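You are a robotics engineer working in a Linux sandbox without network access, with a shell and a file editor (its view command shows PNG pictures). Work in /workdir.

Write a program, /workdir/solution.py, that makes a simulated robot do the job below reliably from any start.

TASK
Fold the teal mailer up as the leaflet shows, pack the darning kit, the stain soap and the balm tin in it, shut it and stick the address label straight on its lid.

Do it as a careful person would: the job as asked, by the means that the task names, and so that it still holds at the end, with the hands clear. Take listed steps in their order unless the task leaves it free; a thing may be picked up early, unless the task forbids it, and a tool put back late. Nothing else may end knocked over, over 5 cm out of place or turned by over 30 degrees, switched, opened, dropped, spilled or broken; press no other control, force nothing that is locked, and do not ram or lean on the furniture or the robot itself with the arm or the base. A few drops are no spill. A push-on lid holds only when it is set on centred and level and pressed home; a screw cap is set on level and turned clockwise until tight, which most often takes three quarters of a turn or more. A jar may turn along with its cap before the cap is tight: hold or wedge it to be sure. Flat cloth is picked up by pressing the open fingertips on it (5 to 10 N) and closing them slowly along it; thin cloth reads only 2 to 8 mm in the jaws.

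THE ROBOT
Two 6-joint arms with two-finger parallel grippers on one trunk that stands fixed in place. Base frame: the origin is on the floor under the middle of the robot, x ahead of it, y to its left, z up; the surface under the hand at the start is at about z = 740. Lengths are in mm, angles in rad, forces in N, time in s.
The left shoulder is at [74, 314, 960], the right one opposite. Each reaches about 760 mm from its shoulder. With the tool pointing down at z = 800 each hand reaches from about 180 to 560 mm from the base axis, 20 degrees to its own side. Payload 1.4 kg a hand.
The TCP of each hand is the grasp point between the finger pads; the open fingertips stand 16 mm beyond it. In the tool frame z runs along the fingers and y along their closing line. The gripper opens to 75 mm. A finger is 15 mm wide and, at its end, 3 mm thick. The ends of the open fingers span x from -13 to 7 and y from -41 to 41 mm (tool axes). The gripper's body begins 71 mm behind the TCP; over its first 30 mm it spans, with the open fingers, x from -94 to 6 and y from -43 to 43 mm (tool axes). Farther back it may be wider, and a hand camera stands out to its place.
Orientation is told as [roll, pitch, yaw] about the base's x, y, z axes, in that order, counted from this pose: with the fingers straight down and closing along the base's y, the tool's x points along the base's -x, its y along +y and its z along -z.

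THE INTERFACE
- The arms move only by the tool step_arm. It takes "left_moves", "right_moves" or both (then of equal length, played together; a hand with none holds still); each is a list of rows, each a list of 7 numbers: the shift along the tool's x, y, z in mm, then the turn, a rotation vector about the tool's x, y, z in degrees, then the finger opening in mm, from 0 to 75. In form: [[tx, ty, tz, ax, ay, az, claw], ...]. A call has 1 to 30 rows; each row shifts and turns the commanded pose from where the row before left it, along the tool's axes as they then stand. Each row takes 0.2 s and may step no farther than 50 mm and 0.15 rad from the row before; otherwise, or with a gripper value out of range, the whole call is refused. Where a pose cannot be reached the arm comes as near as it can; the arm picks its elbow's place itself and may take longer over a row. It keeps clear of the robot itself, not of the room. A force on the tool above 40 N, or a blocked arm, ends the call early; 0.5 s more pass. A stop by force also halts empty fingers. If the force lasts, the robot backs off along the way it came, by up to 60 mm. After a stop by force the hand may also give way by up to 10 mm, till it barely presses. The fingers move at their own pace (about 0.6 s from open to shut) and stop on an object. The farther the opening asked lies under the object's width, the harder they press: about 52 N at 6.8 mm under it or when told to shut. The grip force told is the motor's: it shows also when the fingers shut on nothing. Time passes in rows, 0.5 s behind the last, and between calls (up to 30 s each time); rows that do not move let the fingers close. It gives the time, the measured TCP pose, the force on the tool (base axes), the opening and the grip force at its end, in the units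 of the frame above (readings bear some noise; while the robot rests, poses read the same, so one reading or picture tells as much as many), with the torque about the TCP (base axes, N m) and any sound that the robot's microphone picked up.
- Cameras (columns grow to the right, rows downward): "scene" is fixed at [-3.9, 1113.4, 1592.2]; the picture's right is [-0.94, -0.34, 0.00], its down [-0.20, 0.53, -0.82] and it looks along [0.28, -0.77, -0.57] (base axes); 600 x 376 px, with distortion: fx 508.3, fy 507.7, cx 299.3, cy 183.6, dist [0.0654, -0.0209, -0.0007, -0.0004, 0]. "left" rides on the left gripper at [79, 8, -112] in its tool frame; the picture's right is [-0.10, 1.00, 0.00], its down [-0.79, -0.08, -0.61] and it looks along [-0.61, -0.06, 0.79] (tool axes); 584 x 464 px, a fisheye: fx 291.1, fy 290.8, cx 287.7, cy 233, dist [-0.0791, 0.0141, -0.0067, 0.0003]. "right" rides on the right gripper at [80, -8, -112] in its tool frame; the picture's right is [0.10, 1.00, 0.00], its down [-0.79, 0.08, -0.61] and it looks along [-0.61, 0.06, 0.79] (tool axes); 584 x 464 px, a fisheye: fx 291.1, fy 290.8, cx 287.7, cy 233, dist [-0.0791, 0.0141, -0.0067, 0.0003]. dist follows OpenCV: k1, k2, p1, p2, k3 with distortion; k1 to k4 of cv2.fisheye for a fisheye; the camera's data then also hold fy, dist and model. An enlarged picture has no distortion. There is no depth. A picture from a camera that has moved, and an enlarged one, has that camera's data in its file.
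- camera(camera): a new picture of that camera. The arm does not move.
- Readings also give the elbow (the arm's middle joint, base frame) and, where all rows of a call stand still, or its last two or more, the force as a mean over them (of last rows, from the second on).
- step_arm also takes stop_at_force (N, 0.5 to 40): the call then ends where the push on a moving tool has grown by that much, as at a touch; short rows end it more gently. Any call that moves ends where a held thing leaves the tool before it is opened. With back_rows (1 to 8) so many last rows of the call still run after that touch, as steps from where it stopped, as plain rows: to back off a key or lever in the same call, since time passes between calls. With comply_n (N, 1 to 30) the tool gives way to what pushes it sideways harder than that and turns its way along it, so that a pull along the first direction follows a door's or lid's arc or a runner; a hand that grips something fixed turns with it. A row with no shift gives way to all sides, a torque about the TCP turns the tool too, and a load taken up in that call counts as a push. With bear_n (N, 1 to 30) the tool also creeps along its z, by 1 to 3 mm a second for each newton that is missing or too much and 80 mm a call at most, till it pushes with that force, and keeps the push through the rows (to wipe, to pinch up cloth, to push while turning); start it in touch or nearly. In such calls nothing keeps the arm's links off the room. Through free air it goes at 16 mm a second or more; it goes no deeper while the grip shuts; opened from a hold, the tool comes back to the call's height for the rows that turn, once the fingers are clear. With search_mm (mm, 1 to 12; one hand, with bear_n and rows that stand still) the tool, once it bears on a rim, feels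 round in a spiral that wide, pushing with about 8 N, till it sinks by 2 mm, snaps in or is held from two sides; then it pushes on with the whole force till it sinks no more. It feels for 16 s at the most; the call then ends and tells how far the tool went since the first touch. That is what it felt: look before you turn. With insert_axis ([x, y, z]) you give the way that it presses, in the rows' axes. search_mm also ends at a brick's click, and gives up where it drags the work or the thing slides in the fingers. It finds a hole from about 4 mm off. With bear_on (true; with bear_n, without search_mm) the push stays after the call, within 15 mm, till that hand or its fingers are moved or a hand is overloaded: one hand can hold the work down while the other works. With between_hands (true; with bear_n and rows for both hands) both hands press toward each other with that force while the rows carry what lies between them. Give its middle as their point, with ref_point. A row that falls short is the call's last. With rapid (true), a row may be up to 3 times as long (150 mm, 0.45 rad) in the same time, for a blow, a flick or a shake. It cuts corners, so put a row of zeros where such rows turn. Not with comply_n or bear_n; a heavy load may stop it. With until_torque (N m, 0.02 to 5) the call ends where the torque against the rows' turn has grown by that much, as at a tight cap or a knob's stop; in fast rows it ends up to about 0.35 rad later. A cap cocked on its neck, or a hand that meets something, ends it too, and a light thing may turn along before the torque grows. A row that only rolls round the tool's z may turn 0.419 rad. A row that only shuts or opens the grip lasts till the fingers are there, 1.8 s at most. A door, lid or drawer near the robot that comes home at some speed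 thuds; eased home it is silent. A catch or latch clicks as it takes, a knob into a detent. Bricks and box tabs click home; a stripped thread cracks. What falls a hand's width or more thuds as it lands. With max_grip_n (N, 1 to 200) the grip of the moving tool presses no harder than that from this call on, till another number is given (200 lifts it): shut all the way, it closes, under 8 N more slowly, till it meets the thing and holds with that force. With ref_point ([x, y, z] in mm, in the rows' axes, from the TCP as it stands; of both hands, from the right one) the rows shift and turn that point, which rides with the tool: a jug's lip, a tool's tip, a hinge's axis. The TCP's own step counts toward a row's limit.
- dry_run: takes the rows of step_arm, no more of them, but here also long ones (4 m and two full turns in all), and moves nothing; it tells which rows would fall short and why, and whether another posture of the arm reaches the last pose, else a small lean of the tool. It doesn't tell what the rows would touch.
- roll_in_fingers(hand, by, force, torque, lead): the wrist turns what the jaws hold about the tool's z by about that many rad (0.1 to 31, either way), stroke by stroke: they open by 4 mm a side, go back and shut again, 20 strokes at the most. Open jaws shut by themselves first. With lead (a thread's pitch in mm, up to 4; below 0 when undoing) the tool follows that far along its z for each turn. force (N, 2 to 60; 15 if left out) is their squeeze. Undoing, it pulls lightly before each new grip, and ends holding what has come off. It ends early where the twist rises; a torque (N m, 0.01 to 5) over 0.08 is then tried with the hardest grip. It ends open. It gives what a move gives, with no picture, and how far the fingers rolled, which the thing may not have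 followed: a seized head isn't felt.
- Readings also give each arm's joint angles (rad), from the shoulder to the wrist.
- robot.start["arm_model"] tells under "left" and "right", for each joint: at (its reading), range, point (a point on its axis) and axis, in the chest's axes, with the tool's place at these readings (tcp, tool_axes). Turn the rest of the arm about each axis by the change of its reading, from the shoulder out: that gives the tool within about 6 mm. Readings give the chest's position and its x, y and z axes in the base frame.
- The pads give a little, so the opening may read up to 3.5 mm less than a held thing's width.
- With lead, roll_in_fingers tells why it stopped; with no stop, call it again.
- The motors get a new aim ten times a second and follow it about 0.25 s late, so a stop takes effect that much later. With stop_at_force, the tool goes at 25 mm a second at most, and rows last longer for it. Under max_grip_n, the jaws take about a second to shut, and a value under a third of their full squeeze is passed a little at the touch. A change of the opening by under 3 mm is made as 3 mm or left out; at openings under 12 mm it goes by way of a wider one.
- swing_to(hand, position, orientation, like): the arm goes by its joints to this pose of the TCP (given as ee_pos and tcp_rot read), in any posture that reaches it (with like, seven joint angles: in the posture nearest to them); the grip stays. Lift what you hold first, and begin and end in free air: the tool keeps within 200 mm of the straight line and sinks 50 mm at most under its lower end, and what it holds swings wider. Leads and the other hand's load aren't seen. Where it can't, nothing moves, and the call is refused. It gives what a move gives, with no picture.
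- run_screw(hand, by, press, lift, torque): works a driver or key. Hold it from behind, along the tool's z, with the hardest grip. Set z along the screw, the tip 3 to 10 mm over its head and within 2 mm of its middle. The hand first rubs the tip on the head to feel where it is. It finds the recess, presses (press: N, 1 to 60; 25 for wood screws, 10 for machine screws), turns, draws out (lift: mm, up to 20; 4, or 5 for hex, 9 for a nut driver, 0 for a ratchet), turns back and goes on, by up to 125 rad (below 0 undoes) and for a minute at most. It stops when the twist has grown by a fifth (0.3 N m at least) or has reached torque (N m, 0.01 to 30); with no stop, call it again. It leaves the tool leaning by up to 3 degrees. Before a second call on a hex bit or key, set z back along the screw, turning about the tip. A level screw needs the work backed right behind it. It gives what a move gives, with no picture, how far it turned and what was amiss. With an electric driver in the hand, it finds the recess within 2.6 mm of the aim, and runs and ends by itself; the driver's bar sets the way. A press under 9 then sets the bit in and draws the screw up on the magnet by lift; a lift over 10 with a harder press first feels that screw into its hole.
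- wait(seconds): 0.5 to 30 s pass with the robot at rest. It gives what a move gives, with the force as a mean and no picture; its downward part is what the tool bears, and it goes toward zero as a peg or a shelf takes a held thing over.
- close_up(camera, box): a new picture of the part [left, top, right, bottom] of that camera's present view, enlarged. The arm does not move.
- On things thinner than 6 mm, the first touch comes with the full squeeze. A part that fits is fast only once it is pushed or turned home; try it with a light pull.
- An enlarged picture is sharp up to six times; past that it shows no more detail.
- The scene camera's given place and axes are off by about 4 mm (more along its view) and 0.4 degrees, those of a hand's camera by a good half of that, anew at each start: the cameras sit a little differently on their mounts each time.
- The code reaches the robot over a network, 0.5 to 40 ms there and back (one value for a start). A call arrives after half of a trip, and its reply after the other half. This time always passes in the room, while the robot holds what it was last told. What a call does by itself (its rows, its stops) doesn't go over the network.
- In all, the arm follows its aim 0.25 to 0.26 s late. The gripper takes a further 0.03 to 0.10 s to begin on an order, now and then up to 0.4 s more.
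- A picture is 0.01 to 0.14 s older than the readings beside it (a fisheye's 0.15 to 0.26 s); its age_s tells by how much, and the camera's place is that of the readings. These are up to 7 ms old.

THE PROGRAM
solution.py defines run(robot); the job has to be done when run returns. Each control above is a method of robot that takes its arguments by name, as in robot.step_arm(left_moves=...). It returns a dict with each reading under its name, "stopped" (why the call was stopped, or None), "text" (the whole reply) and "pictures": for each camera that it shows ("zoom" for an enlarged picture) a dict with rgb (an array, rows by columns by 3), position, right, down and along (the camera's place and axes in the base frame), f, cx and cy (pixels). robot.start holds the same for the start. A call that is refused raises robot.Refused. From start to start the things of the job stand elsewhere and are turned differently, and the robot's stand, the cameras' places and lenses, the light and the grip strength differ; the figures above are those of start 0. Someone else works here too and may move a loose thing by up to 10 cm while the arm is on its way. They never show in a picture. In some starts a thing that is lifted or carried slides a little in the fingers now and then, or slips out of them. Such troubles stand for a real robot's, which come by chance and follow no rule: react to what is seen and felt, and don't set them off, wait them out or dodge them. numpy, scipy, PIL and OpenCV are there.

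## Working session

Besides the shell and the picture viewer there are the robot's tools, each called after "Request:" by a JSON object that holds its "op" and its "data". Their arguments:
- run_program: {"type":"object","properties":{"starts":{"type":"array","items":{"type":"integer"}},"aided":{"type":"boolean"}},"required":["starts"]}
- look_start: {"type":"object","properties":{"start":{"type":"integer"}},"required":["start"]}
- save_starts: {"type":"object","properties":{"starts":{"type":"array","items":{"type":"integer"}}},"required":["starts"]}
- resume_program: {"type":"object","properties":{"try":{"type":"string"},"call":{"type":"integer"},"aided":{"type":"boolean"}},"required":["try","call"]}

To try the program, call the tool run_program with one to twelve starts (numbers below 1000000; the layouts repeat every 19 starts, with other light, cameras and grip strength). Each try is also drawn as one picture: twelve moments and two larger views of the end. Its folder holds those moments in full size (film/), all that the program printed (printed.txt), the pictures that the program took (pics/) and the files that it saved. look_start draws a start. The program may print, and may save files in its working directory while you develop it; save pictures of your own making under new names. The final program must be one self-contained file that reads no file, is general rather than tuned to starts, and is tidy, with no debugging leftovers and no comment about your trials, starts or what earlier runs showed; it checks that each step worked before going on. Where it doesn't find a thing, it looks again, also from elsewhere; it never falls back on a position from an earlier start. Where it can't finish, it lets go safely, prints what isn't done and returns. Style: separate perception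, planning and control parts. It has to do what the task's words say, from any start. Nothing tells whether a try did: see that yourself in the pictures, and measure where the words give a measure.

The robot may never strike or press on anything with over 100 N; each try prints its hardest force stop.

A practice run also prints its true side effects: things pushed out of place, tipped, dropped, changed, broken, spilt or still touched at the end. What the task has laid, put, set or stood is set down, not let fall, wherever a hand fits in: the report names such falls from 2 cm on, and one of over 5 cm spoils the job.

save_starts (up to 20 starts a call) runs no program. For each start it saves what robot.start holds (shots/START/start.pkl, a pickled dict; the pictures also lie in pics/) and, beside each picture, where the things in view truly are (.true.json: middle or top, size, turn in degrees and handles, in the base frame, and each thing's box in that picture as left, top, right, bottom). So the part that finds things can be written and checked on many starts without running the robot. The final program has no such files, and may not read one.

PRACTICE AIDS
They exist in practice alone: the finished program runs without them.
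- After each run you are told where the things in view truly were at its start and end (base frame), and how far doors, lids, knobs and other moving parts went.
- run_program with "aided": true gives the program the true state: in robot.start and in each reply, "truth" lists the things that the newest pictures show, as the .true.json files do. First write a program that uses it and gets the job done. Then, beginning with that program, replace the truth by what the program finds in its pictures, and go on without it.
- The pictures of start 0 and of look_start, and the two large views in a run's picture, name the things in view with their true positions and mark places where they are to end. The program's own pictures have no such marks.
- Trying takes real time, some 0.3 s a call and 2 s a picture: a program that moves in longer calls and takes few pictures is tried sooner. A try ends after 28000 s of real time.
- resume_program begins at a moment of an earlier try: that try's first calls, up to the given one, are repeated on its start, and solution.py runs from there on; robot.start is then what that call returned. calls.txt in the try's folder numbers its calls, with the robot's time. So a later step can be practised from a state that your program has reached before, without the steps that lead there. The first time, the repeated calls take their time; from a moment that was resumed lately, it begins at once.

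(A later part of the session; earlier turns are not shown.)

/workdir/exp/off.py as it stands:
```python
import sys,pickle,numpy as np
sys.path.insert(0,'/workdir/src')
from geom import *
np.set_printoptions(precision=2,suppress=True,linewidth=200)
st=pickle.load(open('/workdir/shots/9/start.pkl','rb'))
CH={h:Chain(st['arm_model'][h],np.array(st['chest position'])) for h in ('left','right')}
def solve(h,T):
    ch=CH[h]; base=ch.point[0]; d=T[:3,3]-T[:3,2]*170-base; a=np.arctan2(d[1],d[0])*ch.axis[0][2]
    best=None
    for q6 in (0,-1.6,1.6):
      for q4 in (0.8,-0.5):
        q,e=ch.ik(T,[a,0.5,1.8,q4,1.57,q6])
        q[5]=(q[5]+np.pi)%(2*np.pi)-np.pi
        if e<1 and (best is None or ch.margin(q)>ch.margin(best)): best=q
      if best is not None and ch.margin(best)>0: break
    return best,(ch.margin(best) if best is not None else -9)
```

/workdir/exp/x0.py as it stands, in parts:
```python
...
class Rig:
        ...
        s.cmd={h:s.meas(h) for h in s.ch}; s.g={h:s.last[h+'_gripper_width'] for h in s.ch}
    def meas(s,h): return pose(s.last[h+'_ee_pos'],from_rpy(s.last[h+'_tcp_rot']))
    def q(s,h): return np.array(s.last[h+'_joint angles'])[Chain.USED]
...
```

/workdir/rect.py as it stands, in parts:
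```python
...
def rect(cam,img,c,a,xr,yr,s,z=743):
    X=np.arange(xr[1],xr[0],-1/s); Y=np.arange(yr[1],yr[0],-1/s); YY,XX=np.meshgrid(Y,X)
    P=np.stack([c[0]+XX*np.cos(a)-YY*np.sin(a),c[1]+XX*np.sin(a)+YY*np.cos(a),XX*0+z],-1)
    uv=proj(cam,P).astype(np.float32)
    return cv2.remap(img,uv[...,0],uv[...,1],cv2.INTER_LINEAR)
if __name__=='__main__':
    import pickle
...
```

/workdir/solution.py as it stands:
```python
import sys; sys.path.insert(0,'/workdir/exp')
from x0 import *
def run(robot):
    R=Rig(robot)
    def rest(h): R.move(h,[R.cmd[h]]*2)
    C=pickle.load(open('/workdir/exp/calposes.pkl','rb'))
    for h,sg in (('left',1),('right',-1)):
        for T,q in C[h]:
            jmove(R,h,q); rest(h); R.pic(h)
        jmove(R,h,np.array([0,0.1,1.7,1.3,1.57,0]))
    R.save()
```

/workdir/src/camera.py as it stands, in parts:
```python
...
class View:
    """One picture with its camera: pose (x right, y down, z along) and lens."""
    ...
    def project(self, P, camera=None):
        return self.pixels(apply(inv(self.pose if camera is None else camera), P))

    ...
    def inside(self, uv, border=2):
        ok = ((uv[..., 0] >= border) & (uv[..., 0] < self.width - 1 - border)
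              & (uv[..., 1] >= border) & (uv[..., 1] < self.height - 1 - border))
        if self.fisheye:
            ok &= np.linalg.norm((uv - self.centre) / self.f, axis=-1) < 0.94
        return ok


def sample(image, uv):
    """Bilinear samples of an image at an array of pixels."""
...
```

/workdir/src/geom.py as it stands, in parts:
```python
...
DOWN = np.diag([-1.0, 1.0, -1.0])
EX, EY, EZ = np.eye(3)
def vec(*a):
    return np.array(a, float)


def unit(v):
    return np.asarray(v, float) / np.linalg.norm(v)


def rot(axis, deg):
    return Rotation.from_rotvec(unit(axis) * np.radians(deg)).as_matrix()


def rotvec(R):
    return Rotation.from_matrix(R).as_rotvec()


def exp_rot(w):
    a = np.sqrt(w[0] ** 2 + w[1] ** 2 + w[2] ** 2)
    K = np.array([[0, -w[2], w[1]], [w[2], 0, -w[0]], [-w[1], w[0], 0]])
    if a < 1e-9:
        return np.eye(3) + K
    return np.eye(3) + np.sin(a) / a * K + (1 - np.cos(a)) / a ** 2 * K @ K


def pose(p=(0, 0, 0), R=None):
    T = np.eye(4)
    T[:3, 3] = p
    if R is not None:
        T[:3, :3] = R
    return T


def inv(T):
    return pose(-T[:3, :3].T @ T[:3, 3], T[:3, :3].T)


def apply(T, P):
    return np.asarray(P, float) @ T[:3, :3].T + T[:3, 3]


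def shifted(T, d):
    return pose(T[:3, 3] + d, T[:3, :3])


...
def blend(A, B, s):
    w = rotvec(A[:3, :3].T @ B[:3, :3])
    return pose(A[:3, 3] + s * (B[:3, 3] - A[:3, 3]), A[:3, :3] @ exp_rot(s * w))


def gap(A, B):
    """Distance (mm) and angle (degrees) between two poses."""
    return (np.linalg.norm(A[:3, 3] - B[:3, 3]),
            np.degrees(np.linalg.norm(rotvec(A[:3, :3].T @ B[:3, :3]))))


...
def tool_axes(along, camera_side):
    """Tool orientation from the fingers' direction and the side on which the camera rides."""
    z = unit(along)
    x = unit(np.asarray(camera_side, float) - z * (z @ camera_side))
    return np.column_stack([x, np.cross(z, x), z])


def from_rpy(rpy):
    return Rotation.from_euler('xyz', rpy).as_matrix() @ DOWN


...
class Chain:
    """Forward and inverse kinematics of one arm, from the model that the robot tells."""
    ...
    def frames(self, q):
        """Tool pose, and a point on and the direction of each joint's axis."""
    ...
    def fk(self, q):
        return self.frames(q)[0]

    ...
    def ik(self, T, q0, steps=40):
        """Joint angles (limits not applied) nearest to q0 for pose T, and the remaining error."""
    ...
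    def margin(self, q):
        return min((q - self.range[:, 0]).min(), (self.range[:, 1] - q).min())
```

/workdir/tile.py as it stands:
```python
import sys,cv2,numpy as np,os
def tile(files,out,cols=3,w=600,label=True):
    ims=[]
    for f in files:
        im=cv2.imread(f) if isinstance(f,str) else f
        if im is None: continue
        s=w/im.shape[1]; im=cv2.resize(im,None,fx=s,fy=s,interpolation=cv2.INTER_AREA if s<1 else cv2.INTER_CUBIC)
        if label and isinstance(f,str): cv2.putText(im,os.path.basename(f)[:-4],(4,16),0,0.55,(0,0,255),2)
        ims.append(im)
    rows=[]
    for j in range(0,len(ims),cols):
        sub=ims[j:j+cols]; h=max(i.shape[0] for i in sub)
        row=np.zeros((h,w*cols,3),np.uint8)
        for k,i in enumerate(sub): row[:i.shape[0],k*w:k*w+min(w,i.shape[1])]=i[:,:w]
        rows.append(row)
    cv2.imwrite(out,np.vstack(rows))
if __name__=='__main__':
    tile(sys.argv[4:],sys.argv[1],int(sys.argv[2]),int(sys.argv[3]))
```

```bash
cd /workdir
cat > fit0.py <<'E'
import sys,pickle; sys.path.insert(0,'src'); sys.path.insert(0,'exp')
from camera import *
from off import CH
np.set_printoptions(precision=2,suppress=True,linewidth=200)
# straight segments of the half outline, card on the left hand side irrelevant: (p0,p1,outward normal)
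SEG=[((-131,14),(-131,96),(-1,0)),((-129,104),(-127,130),(-1,0)),((-125,136),(-114.5,156),(-1,1)),((-110,159),(-73,159),(0,1)),
((-60,182),(-58,240),(-1,0)),((-16,243),(16,243),(0,1)),((60,182),(58,240),(1,0)),((110,159),(73,159),(0,1)),((125,136),(114.5,156),(1,1)),((129,112),(127.3,130),(1,0)),
((190,150),(225,150),(0,1)),((229.5,146),(246.5,96),(1,.3)),((260,87),(294,87),(0,1)),((316,64),(316,1),(1,0))]
def points(off=None):
    P=[];N=[];I=[]
    for k,(a,b,n) in enumerate(SEG):
        a=np.array(a,float);b=np.array(b,float);t=unit(b-a);m=vec(-t[1],t[0]);m*=np.sign(m@n)
        c=max(3,int(np.linalg.norm(b-a)/4))
        for s in np.linspace(0,1,c):
            p=a+s*(b-a)
            if off is not None: p=p+m*(off[k,0]*(1-s)+off[k,1]*s)
            for sg in (1,-1): P.append((p[0],sg*p[1],0));N.append((m[0],sg*m[1],0));I.append((k,s))
    return np.array(P),np.array(N),np.array(I)
def tealness(rgb):
    f=rgb.astype(np.float32); return (0.5*(f[...,1]+f[...,2])-f[...,0])
def edges(v,F,cam,P,N,rng):
    facing=((cam[:3,3]-P)*N).sum(1)>0
    Q=P+np.outer(np.where(facing,0.5,3.0),EZ)
    uv=v.project(Q,cam); t=v.project(Q+np.cross(EZ,N),cam)-uv; n=np.stack([-t[:,1],t[:,0]],1); n/=np.linalg.norm(n,axis=1)[:,None]
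    n*=np.sign(((v.project(Q+N,cam)-uv)*n).sum(1))[:,None]
    s=np.arange(-rng-3,rng+3.01,0.5); S=uv[:,None]+n[:,None]*s[None,:,None]
    f=sample(F,S); L=sample(v.rgb[...,0].astype(np.float32),S)
    g=L[:,2:]-L[:,:-2]; g=g[:,5:-5]
    ins=f[:,:-12]; out=f[:,12:]
    g=np.where((ins>20)&(out<12)&(L[:,12:]>L[:,:-12]+40),g,0)
    i=g.argmax(1); r=np.arange(len(P)); ok=(g[r,i]>8)&(i>0)&(i<g.shape[1]-1)&v.inside(uv,6)
    i=np.clip(i,1,g.shape[1]-2); a,b,c=g[r,i-1],g[r,i],g[r,i+1]
    d=s[6:-6][i]+0.5*0.5*(a-c)/np.minimum(a-2*b+c,-1e-3)
    return Q,uv+n*d[:,None],n,ok
def fit(v,cam,P,N):
    F=tealness(v.rgb)
    for rng in (40,30,20,12,6,4,3,3):
        Q,m,n,ok=edges(v,F,cam,P,N,rng)
        for it in range(4):
            def res(c): return ((v.project(Q[ok],c)-m[ok])*n[ok]).sum(1)
            def upd(x): return cam@pose(x[:3],exp_rot(x[3:]/200))
            r0=res(cam); J=np.stack([(res(upd(np.eye(6)[k]*.01))-r0)/.01 for k in range(6)],1)
            w=1/(1+(r0/max(.5,rng/6))**2)
            x=-np.linalg.solve((J.T*w)@J+np.diag([1,1,1,.2,.2,.2])*(rng/10)**2*.5,(J.T*w)@r0); cam=upd(x)
    return cam,res(cam),ok,Q,m,n
if __name__=='__main__':
    off=np.zeros((len(SEG),2))
    D={}
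    for name,c,yaw in (('007_start9',(436,37),-14),('007_start6',(407,39),-19)):
        D[name]=(pickle.load(open(f'runs/{name}/log.pkl','rb')),pose((*c,740),rot(EZ,yaw)))
    for rep in range(4):
        P,N,I=points(off); acc=[[] for _ in SEG]; out={}
        for name,(L,M) in D.items():
            out[name]=[]
            for e in L:
                v=View(e['pic']); cam,r,ok,Q,m,n=fit(v,inv(M)@v.pose,P,N)
                good=ok.sum()>120 and np.median(np.abs(r))<0.8
                if good:
                    sc=((v.project(Q+N,cam)-v.project(Q,cam))*n).sum(1)[ok]
                    for (k,s),rr,ss in zip(I[ok],r,sc):
                        if abs(rr)<2.5: acc[int(k)].append((s,-rr/ss,ss))
                out[name].append(dict(h=e['cam'],read=e['read'],cam_read=v.pose,cam=M@cam,n=ok.sum(),res=np.median(np.abs(r)),good=good))
        for k,a in enumerate(acc):
            a=np.array(a); off[k]+=np.linalg.lstsq(np.c_[1-a[:,0],a[:,0]]*a[:,2:],a[:,1]*a[:,2],rcond=None)[0]
        print([ (sum(o['good'] for o in O),round(np.median([o['res'] for o in O]),3)) for O in out.values()])
    for (a,b,n),o in zip(SEG,off): print(a,b,o)
    pickle.dump((out,off),open('exp/cal.pkl','wb'))
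    for o in out['007_start9'][::3]:
        h=o['h']; T=pose(o['read'][h+'_ee_pos'],from_rpy(o['read'][h+'_tcp_rot'])); Tt=o['cam']@inv(o['cam_read'])@T; E=inv(T)@Tt
        print(h,o['n'],round(o['res'],2),'world dp',Tt[:3,3]-T[:3,3],'tool dp',E[:3,3],'tool rot',np.degrees(rotvec(E[:3,:3])))
E
time python3 fit0.py
```

```text
[(np.int64(45), np.float64(0.127)), (np.int64(44), np.float64(0.126))]
[(np.int64(45), np.float64(0.097)), (np.int64(44), np.float64(0.095))]
[(np.int64(45), np.float64(0.094)), (np.int64(44), np.float64(0.093))]
[(np.int64(45), np.float64(0.097)), (np.int64(44), np.float64(0.095))]
(-131, 14) (-131, 96) [0.01 0.04]
(-129, 104) (-127, 130) [-0.28 -0.05]
(-125, 136) (-114.5, 156) [0.57 0.25]
(-110, 159) (-73, 159) [ 0.03 -0.05]
(-60, 182) (-58, 240) [ 0.49 -0.12]
(-16, 243) (16, 243) [-0.36 -0.4 ]
(60, 182) (58, 240) [ 0.49 -0.06]
(110, 159) (73, 159) [-0.21 -0.18]
(125, 136) (114.5, 156) [0.52 0.2 ]
(129, 112) (127.3, 130) [-0.8  -0.32]
(190, 150) (225, 150) [-0.04 -0.1 ]
(229.5, 146) (246.5, 96) [-0.35  0.28]
(260, 87) (294, 87) [-0.26 -0.21]
(316, 64) (316, 1) [0.1  0.16]
left 157 0.08 world dp [ -0.3  -14.26  -1.04] tool dp [ -8.91 -11.18   0.08] tool rot [ 0.1  -3.79 -0.21]
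left 114 0.1 world dp [  1.18 -15.23  -1.88] tool dp [-13.41  -5.05   5.61] tool rot [-2.47 -3.32  1.93]
left 191 0.1 world dp [  1.73 -14.7   -5.88] tool dp [-14.14  -0.5    7.32] tool rot [-3.66 -2.53  1.86]
left 164 0.09 world dp [  0.63 -15.85  -0.08] tool dp [-13.55  -0.17   8.25] tool rot [-3.62 -1.2   3.78]
left 133 0.07 world dp [  0.55 -15.53   5.29] tool dp [-16.24  -2.18  -1.05] tool rot [-2.91 -3.11  0.9 ]
left 242 0.1 world dp [  3.97 -10.88   3.83] tool dp [-11.69  -1.65   3.06] tool rot [-3.22 -2.34  3.43]
left 165 0.1 world dp [  8.97  -4.83 -10.34] tool dp [-8.71 -0.17 11.61] tool rot [ 0.52 -3.43  3.15]
left 172 0.11 world dp [-0.34 -8.11 -3.7 ] tool dp [ 4.03 -5.45  5.81] tool rot [ 3.51 -2.03  2.24]
left 174 0.13 world dp [-2.92 -7.39  4.65] tool dp [ 8.73 -1.81 -2.33] tool rot [4.   1.13 1.62]
right 121 0.11 world dp [-3.8  -1.67 -1.5 ] tool dp [ 4.28 -1.07 -0.1 ] tool rot [ 1.17 -1.27  1.77]
right 136 0.08 world dp [-1.33  2.25 -0.93] tool dp [2.31 0.3  1.5 ] tool rot [-0.19 -1.87  1.6 ]
right 167 0.09 world dp [-1.03  3.43 -1.43] tool dp [3.58 0.74 1.22] tool rot [-0.95 -1.66  1.7 ]
right 157 0.09 world dp [-0.45  1.88 -1.39] tool dp [2.31 0.13 0.58] tool rot [-0.93 -1.6   2.08]
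right 167 0.08 world dp [-2.37  0.63  0.73] tool dp [ 2.04 -0.06 -1.55] tool rot [-0.03 -1.88  1.73]
right 107 0.1 world dp [-1.67 -5.71 -3.49] tool dp [6.54 1.64 1.43] tool rot [1.61 0.17 1.79]
right 209 0.11 world dp [-4.15 -1.13 -0.36] tool dp [ 2.33  3.33 -1.43] tool rot [ 1.58 -0.11  1.67]
right 148 0.08 world dp [-1.76 -5.82 -1.95] tool dp [ 5.93  2.   -1.3 ] tool rot [1.37 0.42 1.56]
right 162 0.12 world dp [-2.86 -1.48 -4.01] tool dp [2.71 3.46 2.66] tool rot [ 1.73 -0.14  1.92]
real	0m7.330s
user	0m7.280s
sys	0m0.176s
```

```bash
cd /workdir; cat > fit1.py <<'E'
import sys,pickle; sys.path.insert(0,'src'); sys.path.insert(0,'exp')
from geom import *
from scipy.optimize import least_squares
np.set_printoptions(precision=2,suppress=True,linewidth=220)
out,_=pickle.load(open('exp/cal.pkl','rb'))
def grav(ch,q):
    T,P,A=ch.frames(q)
    ms=[(1.2,(P[1]+P[2])/2,1),(1.0,(P[2]+P[3])/2,2),(.45,(P[3]+P[4])/2,3),(.4,P[5],4),(.7,apply(T,(-40,0,-100)),5)]
    return np.array([sum(A[j]@np.cross(c-P[j],(0,0,-9.81*m)) for m,c,k in ms if k>=j) for j in range(6)])/1000
for name,O in out.items():
  st=pickle.load(open(f'shots/{name.split("start")[1]}/start.pkl','rb'))
  for h in ('left','right'):
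    ch=Chain(st['arm_model'][h],np.array(st['chest position']))
    D=[o for o in O if o['h']==h and o['good']]
    Ts=[pose(o['read'][h+'_ee_pos'],from_rpy(o['read'][h+'_tcp_rot'])) for o in D]
    qr=[np.array(o['read'][h+'_joint angles'])[Chain.USED] for o in D]
    qs=[ch.ik(T,q)[0] for T,q in zip(Ts,qr)]
    print(name,h,len(D),'ik-q',np.abs(np.array(qs)-qr).max(0)*57.3)
    mount=inv(Ts[0])@D[0]['cam_read']
    G=[grav(ch,q) for q in qs]
    def model(x,i,mode):
        dq=np.radians(x[:6]).copy()
        if 'g' in mode: dq[1:]+=np.radians(x[12:17])*G[i][1:]
        if 's' in mode: dq+=np.radians(x[17:23])*(qs[i]-vec(0,.6,1.7,.8,1.57,0))
        if 'b' in mode: dq[1:]+=np.radians(x[23:28])*np.tanh(G[i][1:]/.05)
        return ch.fk(qs[i]+dq)@pose(x[6:9],exp_rot(np.radians(x[9:12])))
    for mode in ('','g','gs','gb','gsb'):
        def res(x,full=True):
            r=[]
            for i,o in enumerate(D):
                Tt=o['cam']@inv(mount); Tm=model(x,i,mode)
                r+=[np.r_[Tt[:3,3]-Tm[:3,3],np.degrees(rotvec(Tt[:3,:3]@Tm[:3,:3].T))*3]]
            return np.r_[np.ravel(r),x[9:12]*1,x*.01] if full else np.array(r)
        s=least_squares(res,np.zeros(28)); r=res(s.x,False)
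        print('  %4s'%mode,'rms',np.sqrt((r**2).mean(0))/[1,1,1,3,3,3],'off',s.x[:6],'cam',s.x[6:12],s.x[12:17] if 'g' in mode else '',s.x[17:23] if 's' in mode else '',s.x[23:] if 'b' in mode else '')
E
python3 fit1.py
```

```text
007_start9 left 23 ik-q [0.07 0.17 0.23 0.15 0.13 0.1 ]
       rms [2.05 3.03 2.8  0.26 0.41 0.19] off [ 1.19 -2.22  3.95 -5.69  0.52 -0.44] cam [-3.24 -0.43  2.92 -0.15 -0.22  0.  ]   
     g rms [1.26 2.45 1.13 0.46 0.34 0.17] off [ 1.14 -5.86  3.78 -5.12  0.28 -0.41] cam [-4.35  0.7   8.34 -0.33 -0.3   0.  ] [ 0.27  0.11  0.23  2.35 18.98]  
    gs rms [1.12 1.73 0.85 0.3  0.32 0.3 ] off [ 0.51 -2.17  4.29 -5.46  0.38 -0.38] cam [-4.84  0.81  9.32 -0.27 -0.18  0.  ] [-0.16  0.08  0.42  0.4  37.21] [ 1.27  1.95 -1.21 -0.84 -0.13  0.14] 
    gb rms [1.25 2.38 1.13 0.47 0.34 0.18] off [ 1.14 -3.07  1.79 -5.1   0.3  -0.41] cam [-4.37  0.63  8.36 -0.31 -0.31  0.  ] [ 0.27  0.1   0.26  3.84 -1.95]  [-2.78  2.   -0.03 -0.28  1.08]
   gsb rms [1.09 1.7  0.85 0.31 0.33 0.3 ] off [ 0.53 -0.96  2.27 -5.45  0.39 -0.38] cam [-4.84  0.78  9.27 -0.26 -0.19 -0.  ] [-0.16  0.06  0.61  1.21 -3.54] [ 1.24  1.88 -1.22 -0.77 -0.11  0.14] [-1.28  2.1  -0.11 -0.14  2.1 ]
007_start9 right 22 ik-q [0.08 0.15 0.33 0.16 0.14 0.1 ]
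       rms [1.17 1.36 1.35 0.26 0.29 0.16] off [ 0.51 -0.19  0.92 -1.16  1.54  2.13] cam [ 3.23 -0.04 -1.61 -0.05 -0.32  0.  ]   
     g rms [0.91 1.29 1.13 0.24 0.22 0.16] off [ 0.53 -1.57  0.22 -1.19  1.53  2.15] cam [ 2.93 -0.12  0.78 -0.01 -0.28  0.  ] [ 0.09  0.19  0.28  0.36 -3.69]  
    gs rms [0.89 1.08 1.11 0.24 0.22 0.16] off [ 0.66 -1.7   2.88 -1.95  1.51  2.11] cam [ 2.59  0.07 -0.81  0.02 -0.29  0.  ] [ 0.11 -0.29  0.88 -0.36 -3.01] [-0.23 -0.9  -0.72 -0.03 -0.38  0.05] 
    gb rms [0.89 1.29 1.13 0.25 0.22 0.16] off [ 0.53 -0.78  0.21 -3.13  1.54  2.15] cam [ 2.94 -0.07  0.75 -0.02 -0.28  0.  ] [ 0.08  0.18  0.19  0.61 -4.62]  [-0.78  0.03  1.99 -0.04  0.05]
   gsb rms [0.89 1.08 1.11 0.24 0.22 0.16] off [ 0.66 -0.85  1.44 -2.5   1.51  2.11] cam [ 2.6   0.08 -0.8   0.01 -0.29  0.  ] [ 0.11 -0.28  0.85 -0.34 -4.46] [-0.23 -0.9  -0.72 -0.03 -0.39  0.05] [-0.85  1.43  0.57 -0.01  0.08]
007_start6 left 23 ik-q [0.09 0.17 0.31 0.2  0.13 0.14]
       rms [2.1  3.25 1.76 0.26 0.24 0.17] off [-1.59  2.27 -3.07  4.96 -0.82 -1.33] cam [-7.03  1.32  8.61  0.08  0.29  0.  ]   
     g rms [1.46 2.98 1.16 0.41 0.32 0.2 ] off [-1.55  3.2  -4.25  4.74 -0.68 -1.3 ] cam [-6.57  1.36  8.81  0.14  0.33  0.  ] [ -0.08   0.18   1.02  -1.11 -13.16]  
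    gs rms [1.09 1.59 1.23 0.27 0.29 0.31] off [-0.22  5.19 -4.53  3.94 -0.78 -1.29] cam [-6.97  1.17  2.5   0.14  0.02  0.  ] [ -0.2    0.26   1.12  -8.46 -43.98] [-2.45  0.58  0.36  1.14 -5.05 -0.22] 
    gb rms [1.36 2.86 1.19 0.42 0.31 0.2 ] off [-1.55  1.6  -2.17  4.61 -0.71 -1.3 ] cam [-6.53  1.47  8.72  0.09  0.35 -0.  ] [-0.08  0.16  0.81 -3.83  7.72]  [ 1.59 -1.96  0.21  0.5  -1.09]
   gsb rms [1.04 1.53 1.23 0.27 0.29 0.31] off [-0.25  2.68 -2.26  3.91 -0.79 -1.29] cam [-6.92  1.22  2.59  0.12  0.04  0.  ] [-0.21  0.28  0.72 -9.54  5.47] [-2.41  0.66  0.36  0.98 -4.88 -0.23] [ 2.57 -2.38  0.24  0.25 -2.55]
007_start6 right 21 ik-q [0.1  0.2  0.4  0.24 0.1  0.11]
       rms [1.4  1.23 1.38 0.23 0.27 0.13] off [ 0.19 -0.4   1.39 -1.72  0.02  0.59] cam [ 2.45  2.47 -3.17 -0.22 -0.49 -0.  ]   
     g rms [1.01 1.06 1.06 0.2  0.23 0.13] off [ 0.2  -1.92  0.37 -1.6   0.01  0.6 ] cam [ 2.08  2.46 -0.49 -0.19 -0.44 -0.  ] [ 0.09  0.27 -0.06  0.91 -1.2 ]  
    gs rms [0.78 0.78 0.96 0.17 0.18 0.12] off [ 0.2  -0.57  3.43 -2.63  0.03  0.58] cam [ 1.43  2.84 -2.3  -0.17 -0.5  -0.  ] [-0.04 -0.26  0.73 -6.1   1.48] [-0.02 -0.21 -1.12 -0.22 -3.59  0.04] 
    gb rms [1.01 1.05 1.06 0.21 0.23 0.13] off [ 0.2  -0.93  0.19 -2.89  0.01  0.6 ] cam [ 2.08  2.49 -0.51 -0.19 -0.43 -0.  ] [ 0.09  0.27 -0.12  1.03 -4.66]  [-0.98  0.19  1.32 -0.02  0.18]
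   gsb rms [0.77 0.79 0.96 0.16 0.18 0.12] off [ 0.2  -0.31  1.73 -1.85  0.03  0.58] cam [ 1.41  2.83 -2.27 -0.16 -0.5  -0.  ] [-0.04 -0.27  0.78 -6.   -3.79] [-0.01 -0.22 -1.13 -0.21 -3.69  0.04] [-0.28  1.73 -0.8  -0.04  0.29]
```

```bash
cd /workdir; cat > fit2.py <<'E'
import sys,pickle; sys.path.insert(0,'src'); sys.path.insert(0,'exp')
from geom import *
from scipy.optimize import least_squares
np.set_printoptions(precision=2,suppress=True,linewidth=220)
out,_=pickle.load(open('exp/cal.pkl','rb'))
def grav(ch,q):
    T,P,A=ch.frames(q)
    ms=[(1.2,(P[1]+P[2])/2,1),(1.0,(P[2]+P[3])/2,2),(.45,(P[3]+P[4])/2,3),(.4,P[5],4),(.7,apply(T,(-40,0,-100)),5)]
    return np.array([sum(A[j]@np.cross(c-P[j],(0,0,-9.81*m)) for m,c,k in ms if k>=j) for j in range(6)])/1000
for name,O in out.items():
  st=pickle.load(open(f'shots/{name.split("start")[1]}/start.pkl','rb'))
  for h in ('left','right'):
    ch=Chain(st['arm_model'][h],np.array(st['chest position']))
    D=[o for o in O if o['h']==h and o['good']]
    Ts=[pose(o['read'][h+'_ee_pos'],from_rpy(o['read'][h+'_tcp_rot'])) for o in D]
    qr=[np.array(o['read'][h+'_joint angles'])[Chain.USED] for o in D]
    qs=[ch.ik(T,q)[0] for T,q in zip(Ts,qr)]
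    print(name,h,len(D))
    mount=inv(Ts[0])@D[0]['cam_read']
    G=[grav(ch,q) for q in qs]
    dirs=np.sign(np.diff(np.array([qs[0]]+qs),axis=0))
    def model(x,i,mode):
        dq=np.radians(x[:6]).copy()
        if 'g' in mode: dq[1:4]+=np.radians(x[12:15])*G[i][1:4]
        if 'd' in mode: dq+=np.radians(x[21:27])*dirs[i]
        T=ch.fk(qs[i]+dq)@pose(x[6:9],exp_rot(np.radians(x[9:12])))
        if 'T' in mode: T=shifted(T,x[15:18])
        if 'R' in mode: T=pose(ch.point[0])@pose(R=exp_rot(np.radians(x[18:21])))@pose(-ch.point[0])@T
        return T
    for mode in ('T','TR','gT','gTR','gTd'):
        def res(x,full=True):
            r=[]
            for i,o in enumerate(D):
                Tt=o['cam']@inv(mount); Tm=model(x,i,mode)
                r+=[np.r_[Tt[:3,3]-Tm[:3,3],np.degrees(rotvec(Tt[:3,:3]@Tm[:3,:3].T))*3]]
            return np.r_[np.ravel(r),x[9:12]*1,x*.03] if full else np.array(r)
        s=least_squares(res,np.zeros(28)); r=res(s.x,False)
        print('  %4s'%mode,'rms',np.sqrt((r**2).mean(0))/[1,1,1,3,3,3],'off',s.x[:6],'cam',s.x[6:12],s.x[12:15] if 'g' in mode else '',s.x[15:18],s.x[18:21] if 'R' in mode else '',s.x[21:27] if 'd' in mode else '')
E
python3 fit2.py
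```

```text
007_start9 left 23
     T rms [1.2  1.2  0.98 0.14 0.12 0.14] off [-0.    0.13  0.74 -5.07  0.26 -1.49] cam [-5.38  0.08  6.73 -0.11  0.    0.  ]  [-17.01  -0.83   5.2 ]  
    TR rms [1.22 1.13 0.94 0.15 0.12 0.14] off [ 0.02  0.84  0.63 -5.05  0.21 -1.43] cam [-5.39  0.14  6.39 -0.1   0.02  0.  ]  [-16.7   -0.72   4.75] [-0.23 -0.63 -0.01] 
    gT rms [1.16 1.   0.74 0.14 0.1  0.14] off [ 0.15 -1.93  0.57 -4.56  0.28 -1.34] cam [-5.58  0.59  5.95 -0.19 -0.05  0.  ] [0.11 0.12 0.17] [-14.02  -1.42  -0.28]  
   gTR rms [1.17 0.98 0.73 0.13 0.1  0.14] off [ 0.05 -1.44  0.49 -4.58  0.28 -1.32] cam [-5.59  0.59  5.8  -0.19 -0.04  0.  ] [0.1  0.12 0.15] [-14.04  -1.4   -0.23] [-0.15 -0.32 -0.11] 
   gTd rms [1.16 0.81 0.76 0.13 0.09 0.1 ] off [ 0.08 -1.46  0.36 -4.66  0.26 -1.37] cam [-5.41  0.55  6.08 -0.17 -0.03  0.  ] [0.09 0.12 0.18] [-14.93  -1.23   0.79]  [-0.1   0.   -0.01 -0.03 -0.1  -0.03]
007_start9 right 22
     T rms [0.91 1.31 1.09 0.2  0.16 0.15] off [-0.04  0.2   0.38 -1.19  1.43  1.63] cam [ 3.03  0.35 -0.08 -0.06 -0.22  0.  ]  [-5.2   1.48  1.57]  
    TR rms [0.76 1.03 0.44 0.15 0.14 0.13] off [ 0.02  1.26  0.22 -1.11  0.89  1.94] cam [ 2.96 -0.2  -0.69 -0.08 -0.19  0.  ]  [-4.08  0.84  0.38] [ 0.05 -1.25  0.01] 
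    gT rms [0.68 1.2  1.08 0.19 0.14 0.15] off [ 0.01 -1.35 -0.08 -0.85  1.42  1.68] cam [ 2.79  0.09 -0.02 -0.03 -0.22  0.  ] [0.08 0.12 0.41] [-3.68  2.35 -2.59]  
   gTR rms [0.65 0.95 0.38 0.12 0.11 0.13] off [ 0.03 -0.31 -0.18 -0.84  0.89  1.97] cam [ 2.79 -0.4  -0.59 -0.06 -0.19  0.  ] [0.07 0.12 0.27] [-2.86  1.59 -2.89] [-0.1  -1.05  0.04] 
   gTd rms [0.49 0.67 1.04 0.19 0.12 0.14] off [ 0.09 -0.8  -0.24 -0.89  1.45  1.74] cam [ 3.1  -0.01 -1.36 -0.02 -0.18  0.  ] [0.06 0.08 0.39] [-4.09  1.34 -2.78]  [-0.16 -0.04 -0.01 -0.01 -0.02  0.03]
007_start6 left 23
     T rms [1.85 1.76 0.99 0.17 0.23 0.14] off [-0.89  0.32 -0.72  4.79 -0.76 -0.71] cam [-5.45  1.02  5.93  0.02  0.1  -0.  ]  [11.98 -0.49 -5.92]  
    TR rms [1.77 1.34 0.85 0.19 0.22 0.14] off [-0.38  1.73 -0.9   4.8  -1.27 -0.51] cam [-5.38  1.3   5.3   0.08  0.16 -0.  ]  [12.55  0.29 -7.62] [-0.07 -1.5   0.42] 
    gT rms [1.56 1.39 0.87 0.19 0.17 0.14] off [-0.64 -3.11 -0.15  5.67 -0.76 -0.44] cam [-5.5   1.53  6.11 -0.07  0.07 -0.  ] [ 0.2  -0.07  0.96] [ 15.94  -0.67 -14.62]  
   gTR rms [1.58 1.18 0.73 0.17 0.14 0.13] off [-0.3  -1.33 -0.84  5.43 -1.13 -0.34] cam [-5.48  1.73  5.83 -0.01  0.12 -0.  ] [0.15 0.04 0.76] [ 15.41   0.09 -13.61] [-0.02 -1.05  0.31] 
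   gTd rms [1.46 0.88 0.71 0.17 0.15 0.13] off [-0.57 -2.92 -0.13  5.56 -0.72 -0.33] cam [-5.27  1.57  6.28 -0.03  0.07 -0.  ] [ 0.21 -0.12  1.03] [ 15.33   0.39 -13.46]  [-0.18 -0.1  -0.03 -0.   -0.1  -0.07]
007_start6 right 21
     T rms [0.89 1.09 1.01 0.16 0.15 0.14] off [ 0.14  0.13  0.33 -1.49 -0.    0.55] cam [ 2.06  2.68 -0.9  -0.14 -0.33 -0.  ]  [-4.4  -2.83  0.83]  
    TR rms [0.8  0.87 0.46 0.14 0.14 0.13] off [ 0.09  1.02  0.21 -1.44 -0.46  0.78] cam [ 2.06  2.31 -1.46 -0.17 -0.3  -0.  ]  [-3.51 -3.21 -0.16] [ 0.03 -1.05  0.08] 
    gT rms [0.7  0.99 1.   0.15 0.11 0.13] off [ 0.17 -1.16 -0.26 -1.21 -0.01  0.58] cam [ 1.87  2.48 -0.95 -0.13 -0.33 -0.  ] [0.07 0.15 0.24] [-3.04 -1.94 -2.5 ]  
   gTR rms [0.71 0.78 0.39 0.11 0.1  0.13] off [ 0.08 -0.41 -0.3  -1.19 -0.47  0.81] cam [ 1.92  2.13 -1.47 -0.15 -0.3  -0.  ] [0.06 0.14 0.16] [-2.31 -2.43 -3.01] [-0.12 -0.86  0.11] 
   gTd rms [0.61 0.73 0.97 0.15 0.1  0.14] off [ 0.23 -0.71 -0.49 -1.24 -0.    0.62] cam [ 1.98  2.41 -2.09 -0.11 -0.32 -0.  ] [0.05 0.15 0.17] [-3.39 -2.56 -2.7 ]  [-0.11 -0.03 -0.03 -0.02 -0.03  0.02]
```

```bash
cd /workdir
cat > src/arms.py <<'E'
import numpy as np
from geom import *

HANDS = ('left', 'right')
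TIP = 16.0


class Trouble(Exception):
    """A step did not work out."""


class Arm:
    """One arm: its readings, its commanded pose, and the calibration between read and true poses.

    The calibration holds six joint offsets (degrees), the shift and turn of the arm's foot and
    the shift and turn of the camera on its mount (mm, degrees).
    """
    SAG = np.radians([0, 0.08, 0.12, 0.3, 0, 0])

    def __init__(self, name, start):
        self.name = name
        self.chain = Chain(start['arm_model'][name], np.array(start['chest position']))
        self.calibration = np.zeros(18)
        self.update(start)
        self.command, self.command_q = self.read, self.q
        self.opening = self.width
        self.trim = np.zeros(3)

    def update(self, reply):
        n = self.name
        self.read = pose(reply[n + '_ee_pos'], from_rpy(reply[n + '_tcp_rot']))
        self.q = self.chain.ik(self.read, np.array(reply[n + '_joint angles'])[Chain.USED], 4)[0]
        self.width = reply[n + '_gripper_width']
        self.force = np.array(reply.get(n + '_mean force', reply[n + '_wrist_force']), float)

    def sag(self, q):
        T, P, A = self.chain.frames(q)
        weights = [(12, (P[1] + P[2]) / 2), (10, (P[2] + P[3]) / 2), (4.5, (P[3] + P[4]) / 2),
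                   (4, P[5]), (7, apply(T, (-40, 0, -100)))]
        torque = np.zeros(6)
        for j in (1, 2, 3):
            for w, c in weights[j - 1:]:
                torque[j] += w * (A[j][1] * (c - P[j])[0] - A[j][0] * (c - P[j])[1]) / 1000
        return self.SAG * torque

    def foot(self, c):
        p = self.chain.point[0]
        R = exp_rot(np.radians(c[9:12]))
        return pose(p - R @ p + c[6:9], R)

    def true_at(self, q, calibration=None, sag=None):
        c = self.calibration if calibration is None else calibration
        return self.foot(c) @ self.chain.fk(q + np.radians(c[:6]) + (self.sag(q) if sag is None else sag))

    def joints_for(self, T, seed):
        """Motor angles that put the tool truly at T, and what is left of the error."""
        c = self.calibration
        offset = np.radians(c[:6])
        q, error = self.chain.ik(inv(self.foot(c)) @ T, seed + offset)
        return q - offset - self.sag(q), error

    @property
    def pose(self):
        return self.true_at(self.q)

    @property
    def aim(self):
        return shifted(self.true_at(self.command_q), -self.trim)

    def set_command(self, T):
        self.command, self.command_q = T, self.chain.ik(T, self.q)[0]


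class Mover:
    """Moves the hands along true poses in the base frame."""

    def __init__(self, robot, start):
        self.robot = robot
        self.arms = {h: Arm(h, start) for h in HANDS}
        self.reply = start

    def __getitem__(self, hand):
        return self.arms[hand]

    def take(self, reply):
        self.reply = reply
        for arm in self.arms.values():
            arm.update(reply)

    def steps(self, paths, speed, turn):
        """Motor angles, row by row, through the waypoints (the same number for each hand)."""
        rows = {h: [] for h in paths}
        at = {h: self[h].aim for h in paths}
        q = {h: self[h].command_q for h in paths}
        for k in range(len(next(iter(paths.values())))):
            gaps = np.array([gap(at[h], paths[h][k]) for h in paths]).max(0)
            n = max(1, int(np.ceil(max(gaps[0] / speed, gaps[1] / turn) * 5 - 0.01)))
            for h in paths:
                for i in range(n):
                    T = shifted(blend(at[h], paths[h][k], (i + 1) / n), self[h].trim)
                    q[h], error = self[h].joints_for(T, q[h])
                    if error > 1 or self[h].chain.margin(q[h]) < 0:
                        raise Trouble(f'the {h} hand cannot reach {np.round(T[:3, 3])} {np.round(q[h], 2)}')
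                    rows[h].append(q[h])
                at[h] = paths[h][k]
        return rows

    def play(self, joints, rest=0, **options):
        """Sends rows of motor angles; tells whether all of them ran."""
        joints = {h: list(qs) + [qs[-1] if len(qs) else self[h].command_q] * rest for h, qs in joints.items()}
        for k in range(0, len(next(iter(joints.values()))), 30):
            poses = {h: [self[h].command] + [self[h].chain.fk(q) for q in qs[k:k + 30]] for h, qs in joints.items()}
            moves = {}
            for h, P in poses.items():
                steps = [inv(A) @ B for A, B in zip(P, P[1:])]
                moves[h + '_moves'] = [[*np.round(D[:3, 3], 4).tolist(),
                                        *np.round(np.degrees(rotvec(D[:3, :3])), 4).tolist(),
                                        float(self[h].opening)] for D in steps]
            self.take(self.robot.step_arm(**moves, **options))
            if self.reply['stopped'] or 'out of reach' in self.reply['text']:
                print('   STOP', self.reply['stopped'], [l for l in self.reply['text'].split('\n') if 'out of reach' in l])
                for h, P in poses.items():
                    self[h].set_command(nearest_on_path(P, self[h].read))
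                return False
            for h, P in poses.items():
                self[h].command, self[h].command_q = P[-1], joints[h][k:k + 30][-1]
        return True

    def move(self, speed=150, turn=38, rest=0, left=None, right=None, **options):
        """Straight lines through true poses, at speed (mm/s) and turn (degrees/s) at the most."""
        paths = {h: p if isinstance(p, list) else [p] for h, p in (('left', left), ('right', right)) if p is not None}
        return self.play(self.steps(paths, speed, turn), rest, **options)

    def go(self, hand, path, **options):
        return self.move(**{hand: path}, **options)

    def swing(self, rest=0, **targets):
        """Joint-space move to motor angles."""
        n = 1
        for h, q in targets.items():
            q0 = self[h].command_q
            P = [self[h].chain.fk(q0 + (q - q0) * s) for s in np.linspace(0, 1, 11)]
            d, a = np.array([gap(A, B) for A, B in zip(P, P[1:])]).max(0) * 10
            n = max(n, int(max(d / 42, a / 7.8)) + 1)
        return self.play({h: [self[h].command_q + (q - self[h].command_q) * (i + 1) / n for i in range(n)]
                          for h, q in targets.items()}, rest)

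    def grip(self, hand, opening, rest=4, **options):
        self[hand].opening = opening
        return self.play({hand: []}, rest, **options)

    def settle(self, hand, tolerance=0.8, tries=3):
        """Trims the command until the hand, in free air, rests at its aim."""
        arm = self[hand]
        aim = arm.aim
        for _ in range(tries):
            error = aim[:3, 3] - arm.pose[:3, 3]
            if np.linalg.norm(error) < tolerance:
                break
            arm.trim = np.clip(arm.trim + error, -12, 12)
            self.go(hand, aim, rest=1)


def nearest_on_path(poses, T):
    best = None
    for A, B in zip(poses, poses[1:]):
        for s in np.linspace(0, 1, 9):
            P = blend(A, B, s)
            d, a = gap(P, T)
            if best is None or d * d + a * a < best[0]:
                best = d * d + a * a, P
    return best[1]
E
cat > exp/mkcal.py <<'E'
import sys,pickle; sys.path.insert(0,'src')
from arms import *
from scipy.optimize import least_squares
np.set_printoptions(precision=2,suppress=True,linewidth=220)
out,_=pickle.load(open('exp/cal.pkl','rb')); C={}
for name,O in out.items():
  n=int(name.split("start")[1]); st=pickle.load(open(f'shots/{n}/start.pkl','rb')); C[n]={}
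  for h in HANDS:
    a=Arm(h,st); D=[]
    for o in O:
        if o['h']==h and o['good']: a.update(o['read']); D.append((a.q,a.sag(a.q),inv(a.read)@o['cam_read'],o['cam']))
    def res(x,full=True):
        r=[]
        for q,s,m,c in D:
            T=a.true_at(q,x,s)@m@pose(x[12:15],exp_rot(np.radians(x[15:18]))); P=apply(c,(0,0,250))
            r.append(np.r_[P-apply(T,(0,0,250)),np.degrees(rotvec(c[:3,:3]@T[:3,:3].T))*4])
        return np.r_[np.ravel(r),x/np.r_[1,1,1,5,2,2,15,15,15,.5,.5,.5,3,3,8,.3,.3,.3]] if full else np.array(r)
    s=least_squares(res,np.zeros(18)); print(n,h,np.sqrt((res(s.x,False)**2).mean(0)),s.x); C[n][h]=s.x
pickle.dump(C,open('exp/calib.pkl','wb'))
E
python3 exp/mkcal.py
cat > exp/x1.py <<'E'
import sys,pickle,numpy as np
sys.path.insert(0,'/workdir/src')
from arms import *
np.set_printoptions(precision=1,suppress=True,linewidth=200)
SHORT={'front wall':'F','back wall':'B','lid':'L','left outer wall':'lo','left wall top':'lt','left inner wall':'li','right outer wall':'ro','right wall top':'rt','right inner wall':'ri','left front ear':'lfe','right front ear':'rfe','left back ear':'lbe','right back ear':'rbe','left lid wing':'lw','right lid wing':'rw'}
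def tstr(tr):
    s=''
    for t in tr or []:
        if t['name']=='teal mailer': s+='%s %g t%g '%(t['centre'],t['yaw']+90,t['tilt'])
    return s+' '.join(sorted('%s=%g'%(SHORT.get(t['name'][12:],t['name'][12:]),t['now']) for t in tr or [] if 'now' in t))
class X(Mover):
    def __init__(s,robot,n=9):
        st=dict(pickle.load(open(f'/workdir/shots/{n}/start.pkl','rb')))
        super().__init__(robot,st); s.truth=None
        C=pickle.load(open('/workdir/exp/calib.pkl','rb'))
        for h in HANDS: s[h].calibration=C[n][h]
        s.take(robot.start); s.log=[]
    def take(s,r):
        super().take(r); s.truth=r.get('truth',s.truth)
    def M(s):
        t=[t for t in s.truth if t['name']=='teal mailer'][0]
        return pose((*t['centre'][:2],740),rot(EZ,t['yaw']+90))
    def pic(s,cam='scene',box=None):
        r=s.robot.close_up(camera=cam,box=[int(b) for b in box]) if box is not None else s.robot.camera(camera=cam)
        s.truth=r.get('truth',s.truth); return list(r['pictures'].values())[0]
    def say(s,tag,h=None,M=np.eye(4)):
        x=''
        if h: x='tip %s err %s F %s w%.1f'%(apply(inv(M)@s[h].pose,(0,0,TIP)),M[:3,:3].T@(s[h].pose[:3,3]-s[h].aim[:3,3]),M[:3,:3].T@s[h].force,s[h].width)
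        print(tag,x,'|',tstr(s.truth))
def tip(M,p,R,point=(0,0,TIP)):
    return M@pose(p,R)@pose(-np.array(point,float))
E
cat > solution.py <<'E'
import sys; sys.path.insert(0,'/workdir/exp')
from x1 import *
def run(robot):
    x=X(robot); M=x.M(); BOX=[200,150,450,376]
    RL=tool_axes((0,-.5,-1),(-1,0,0)); 
    x['left'].opening=0; x['right'].opening=0
    RR=tool_axes((0,.25,-1),(-1,0,0))
    x.move(left=tip(M,(0,30,60),RL),right=tip(M,(0,-255,200),RR))
    x.move(left=tip(M,(0,30,15),RL),right=tip(M,(0,-255,15),RR),rest=2)
    x.say('above','left',M); x.say('above','right',M)
    for z in (8,5,2,-1,-4):
        x.go('left',tip(M,(0,30,z),RL),rest=2); x.say(z,'left',M)
    x.settle('right')
    for z in (8,5,3,1,-1,-2):
        x.go('right',tip(M,(0,-255,z),RR),rest=2); x.say(z,'right',M)
    for y in (-250,-247,-244,-241):
        x.go('right',tip(M,(0,y,-1),RR),rest=2); x.say(y,'right',M)
    x.pic('scene',BOX)
    def arc(a,r=138): return tip(M,(0,-103-r*np.cos(np.radians(a)),-1+r*np.sin(np.radians(a))),RR)
    for a in (2,5,10,20,30):
        x.go('right',arc(a),rest=2,speed=30); x.say(a,'right',M)
    x.pic('scene',BOX);x.say('pic')
    for a in (40,50,60):
        x.go('right',arc(a,130),rest=2,speed=50); x.say(a,'right',M)
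    x.pic('scene',BOX);x.say('pic')
    x.go('right',tip(M,(0,-270,110),RR),rest=3); x.say('rel','right',M)
    x.pic('scene',BOX);x.say('pic')
    x.take(robot.wait(seconds=10)); x.say('10s')
E
```

```text
9 left [1.2  1.12 0.89 0.41 0.29 0.5 ] [  0.2   -1.04   0.26  -4.63   0.19  -1.23 -14.95  -1.31   1.22  -0.14  -0.34  -0.05   1.59  -0.77   8.75  -0.     0.21   0.16]
9 right [0.65 1.06 0.37 0.42 0.43 0.48] [ 0.01 -0.86 -0.07 -0.78  0.91  1.9  -2.22  1.54 -4.58 -0.24 -0.87  0.    0.57 -1.66 -2.82 -0.25  0.    0.04]
6 left [1.84 1.3  0.74 0.55 0.6  0.56] [ -0.47  -0.41  -1.2    5.28  -1.12  -0.37  16.24   0.37 -11.04  -0.05  -0.89   0.12   1.33   0.75   6.79   0.07   0.1    0.05]
6 right [0.73 0.91 0.48 0.38 0.44 0.51] [ 0.1  -1.12 -0.08 -1.09 -0.48  0.74 -1.66 -1.11 -4.77 -0.26 -0.59  0.03  1.75 -0.52 -3.17 -0.39  0.11  0.06]
```

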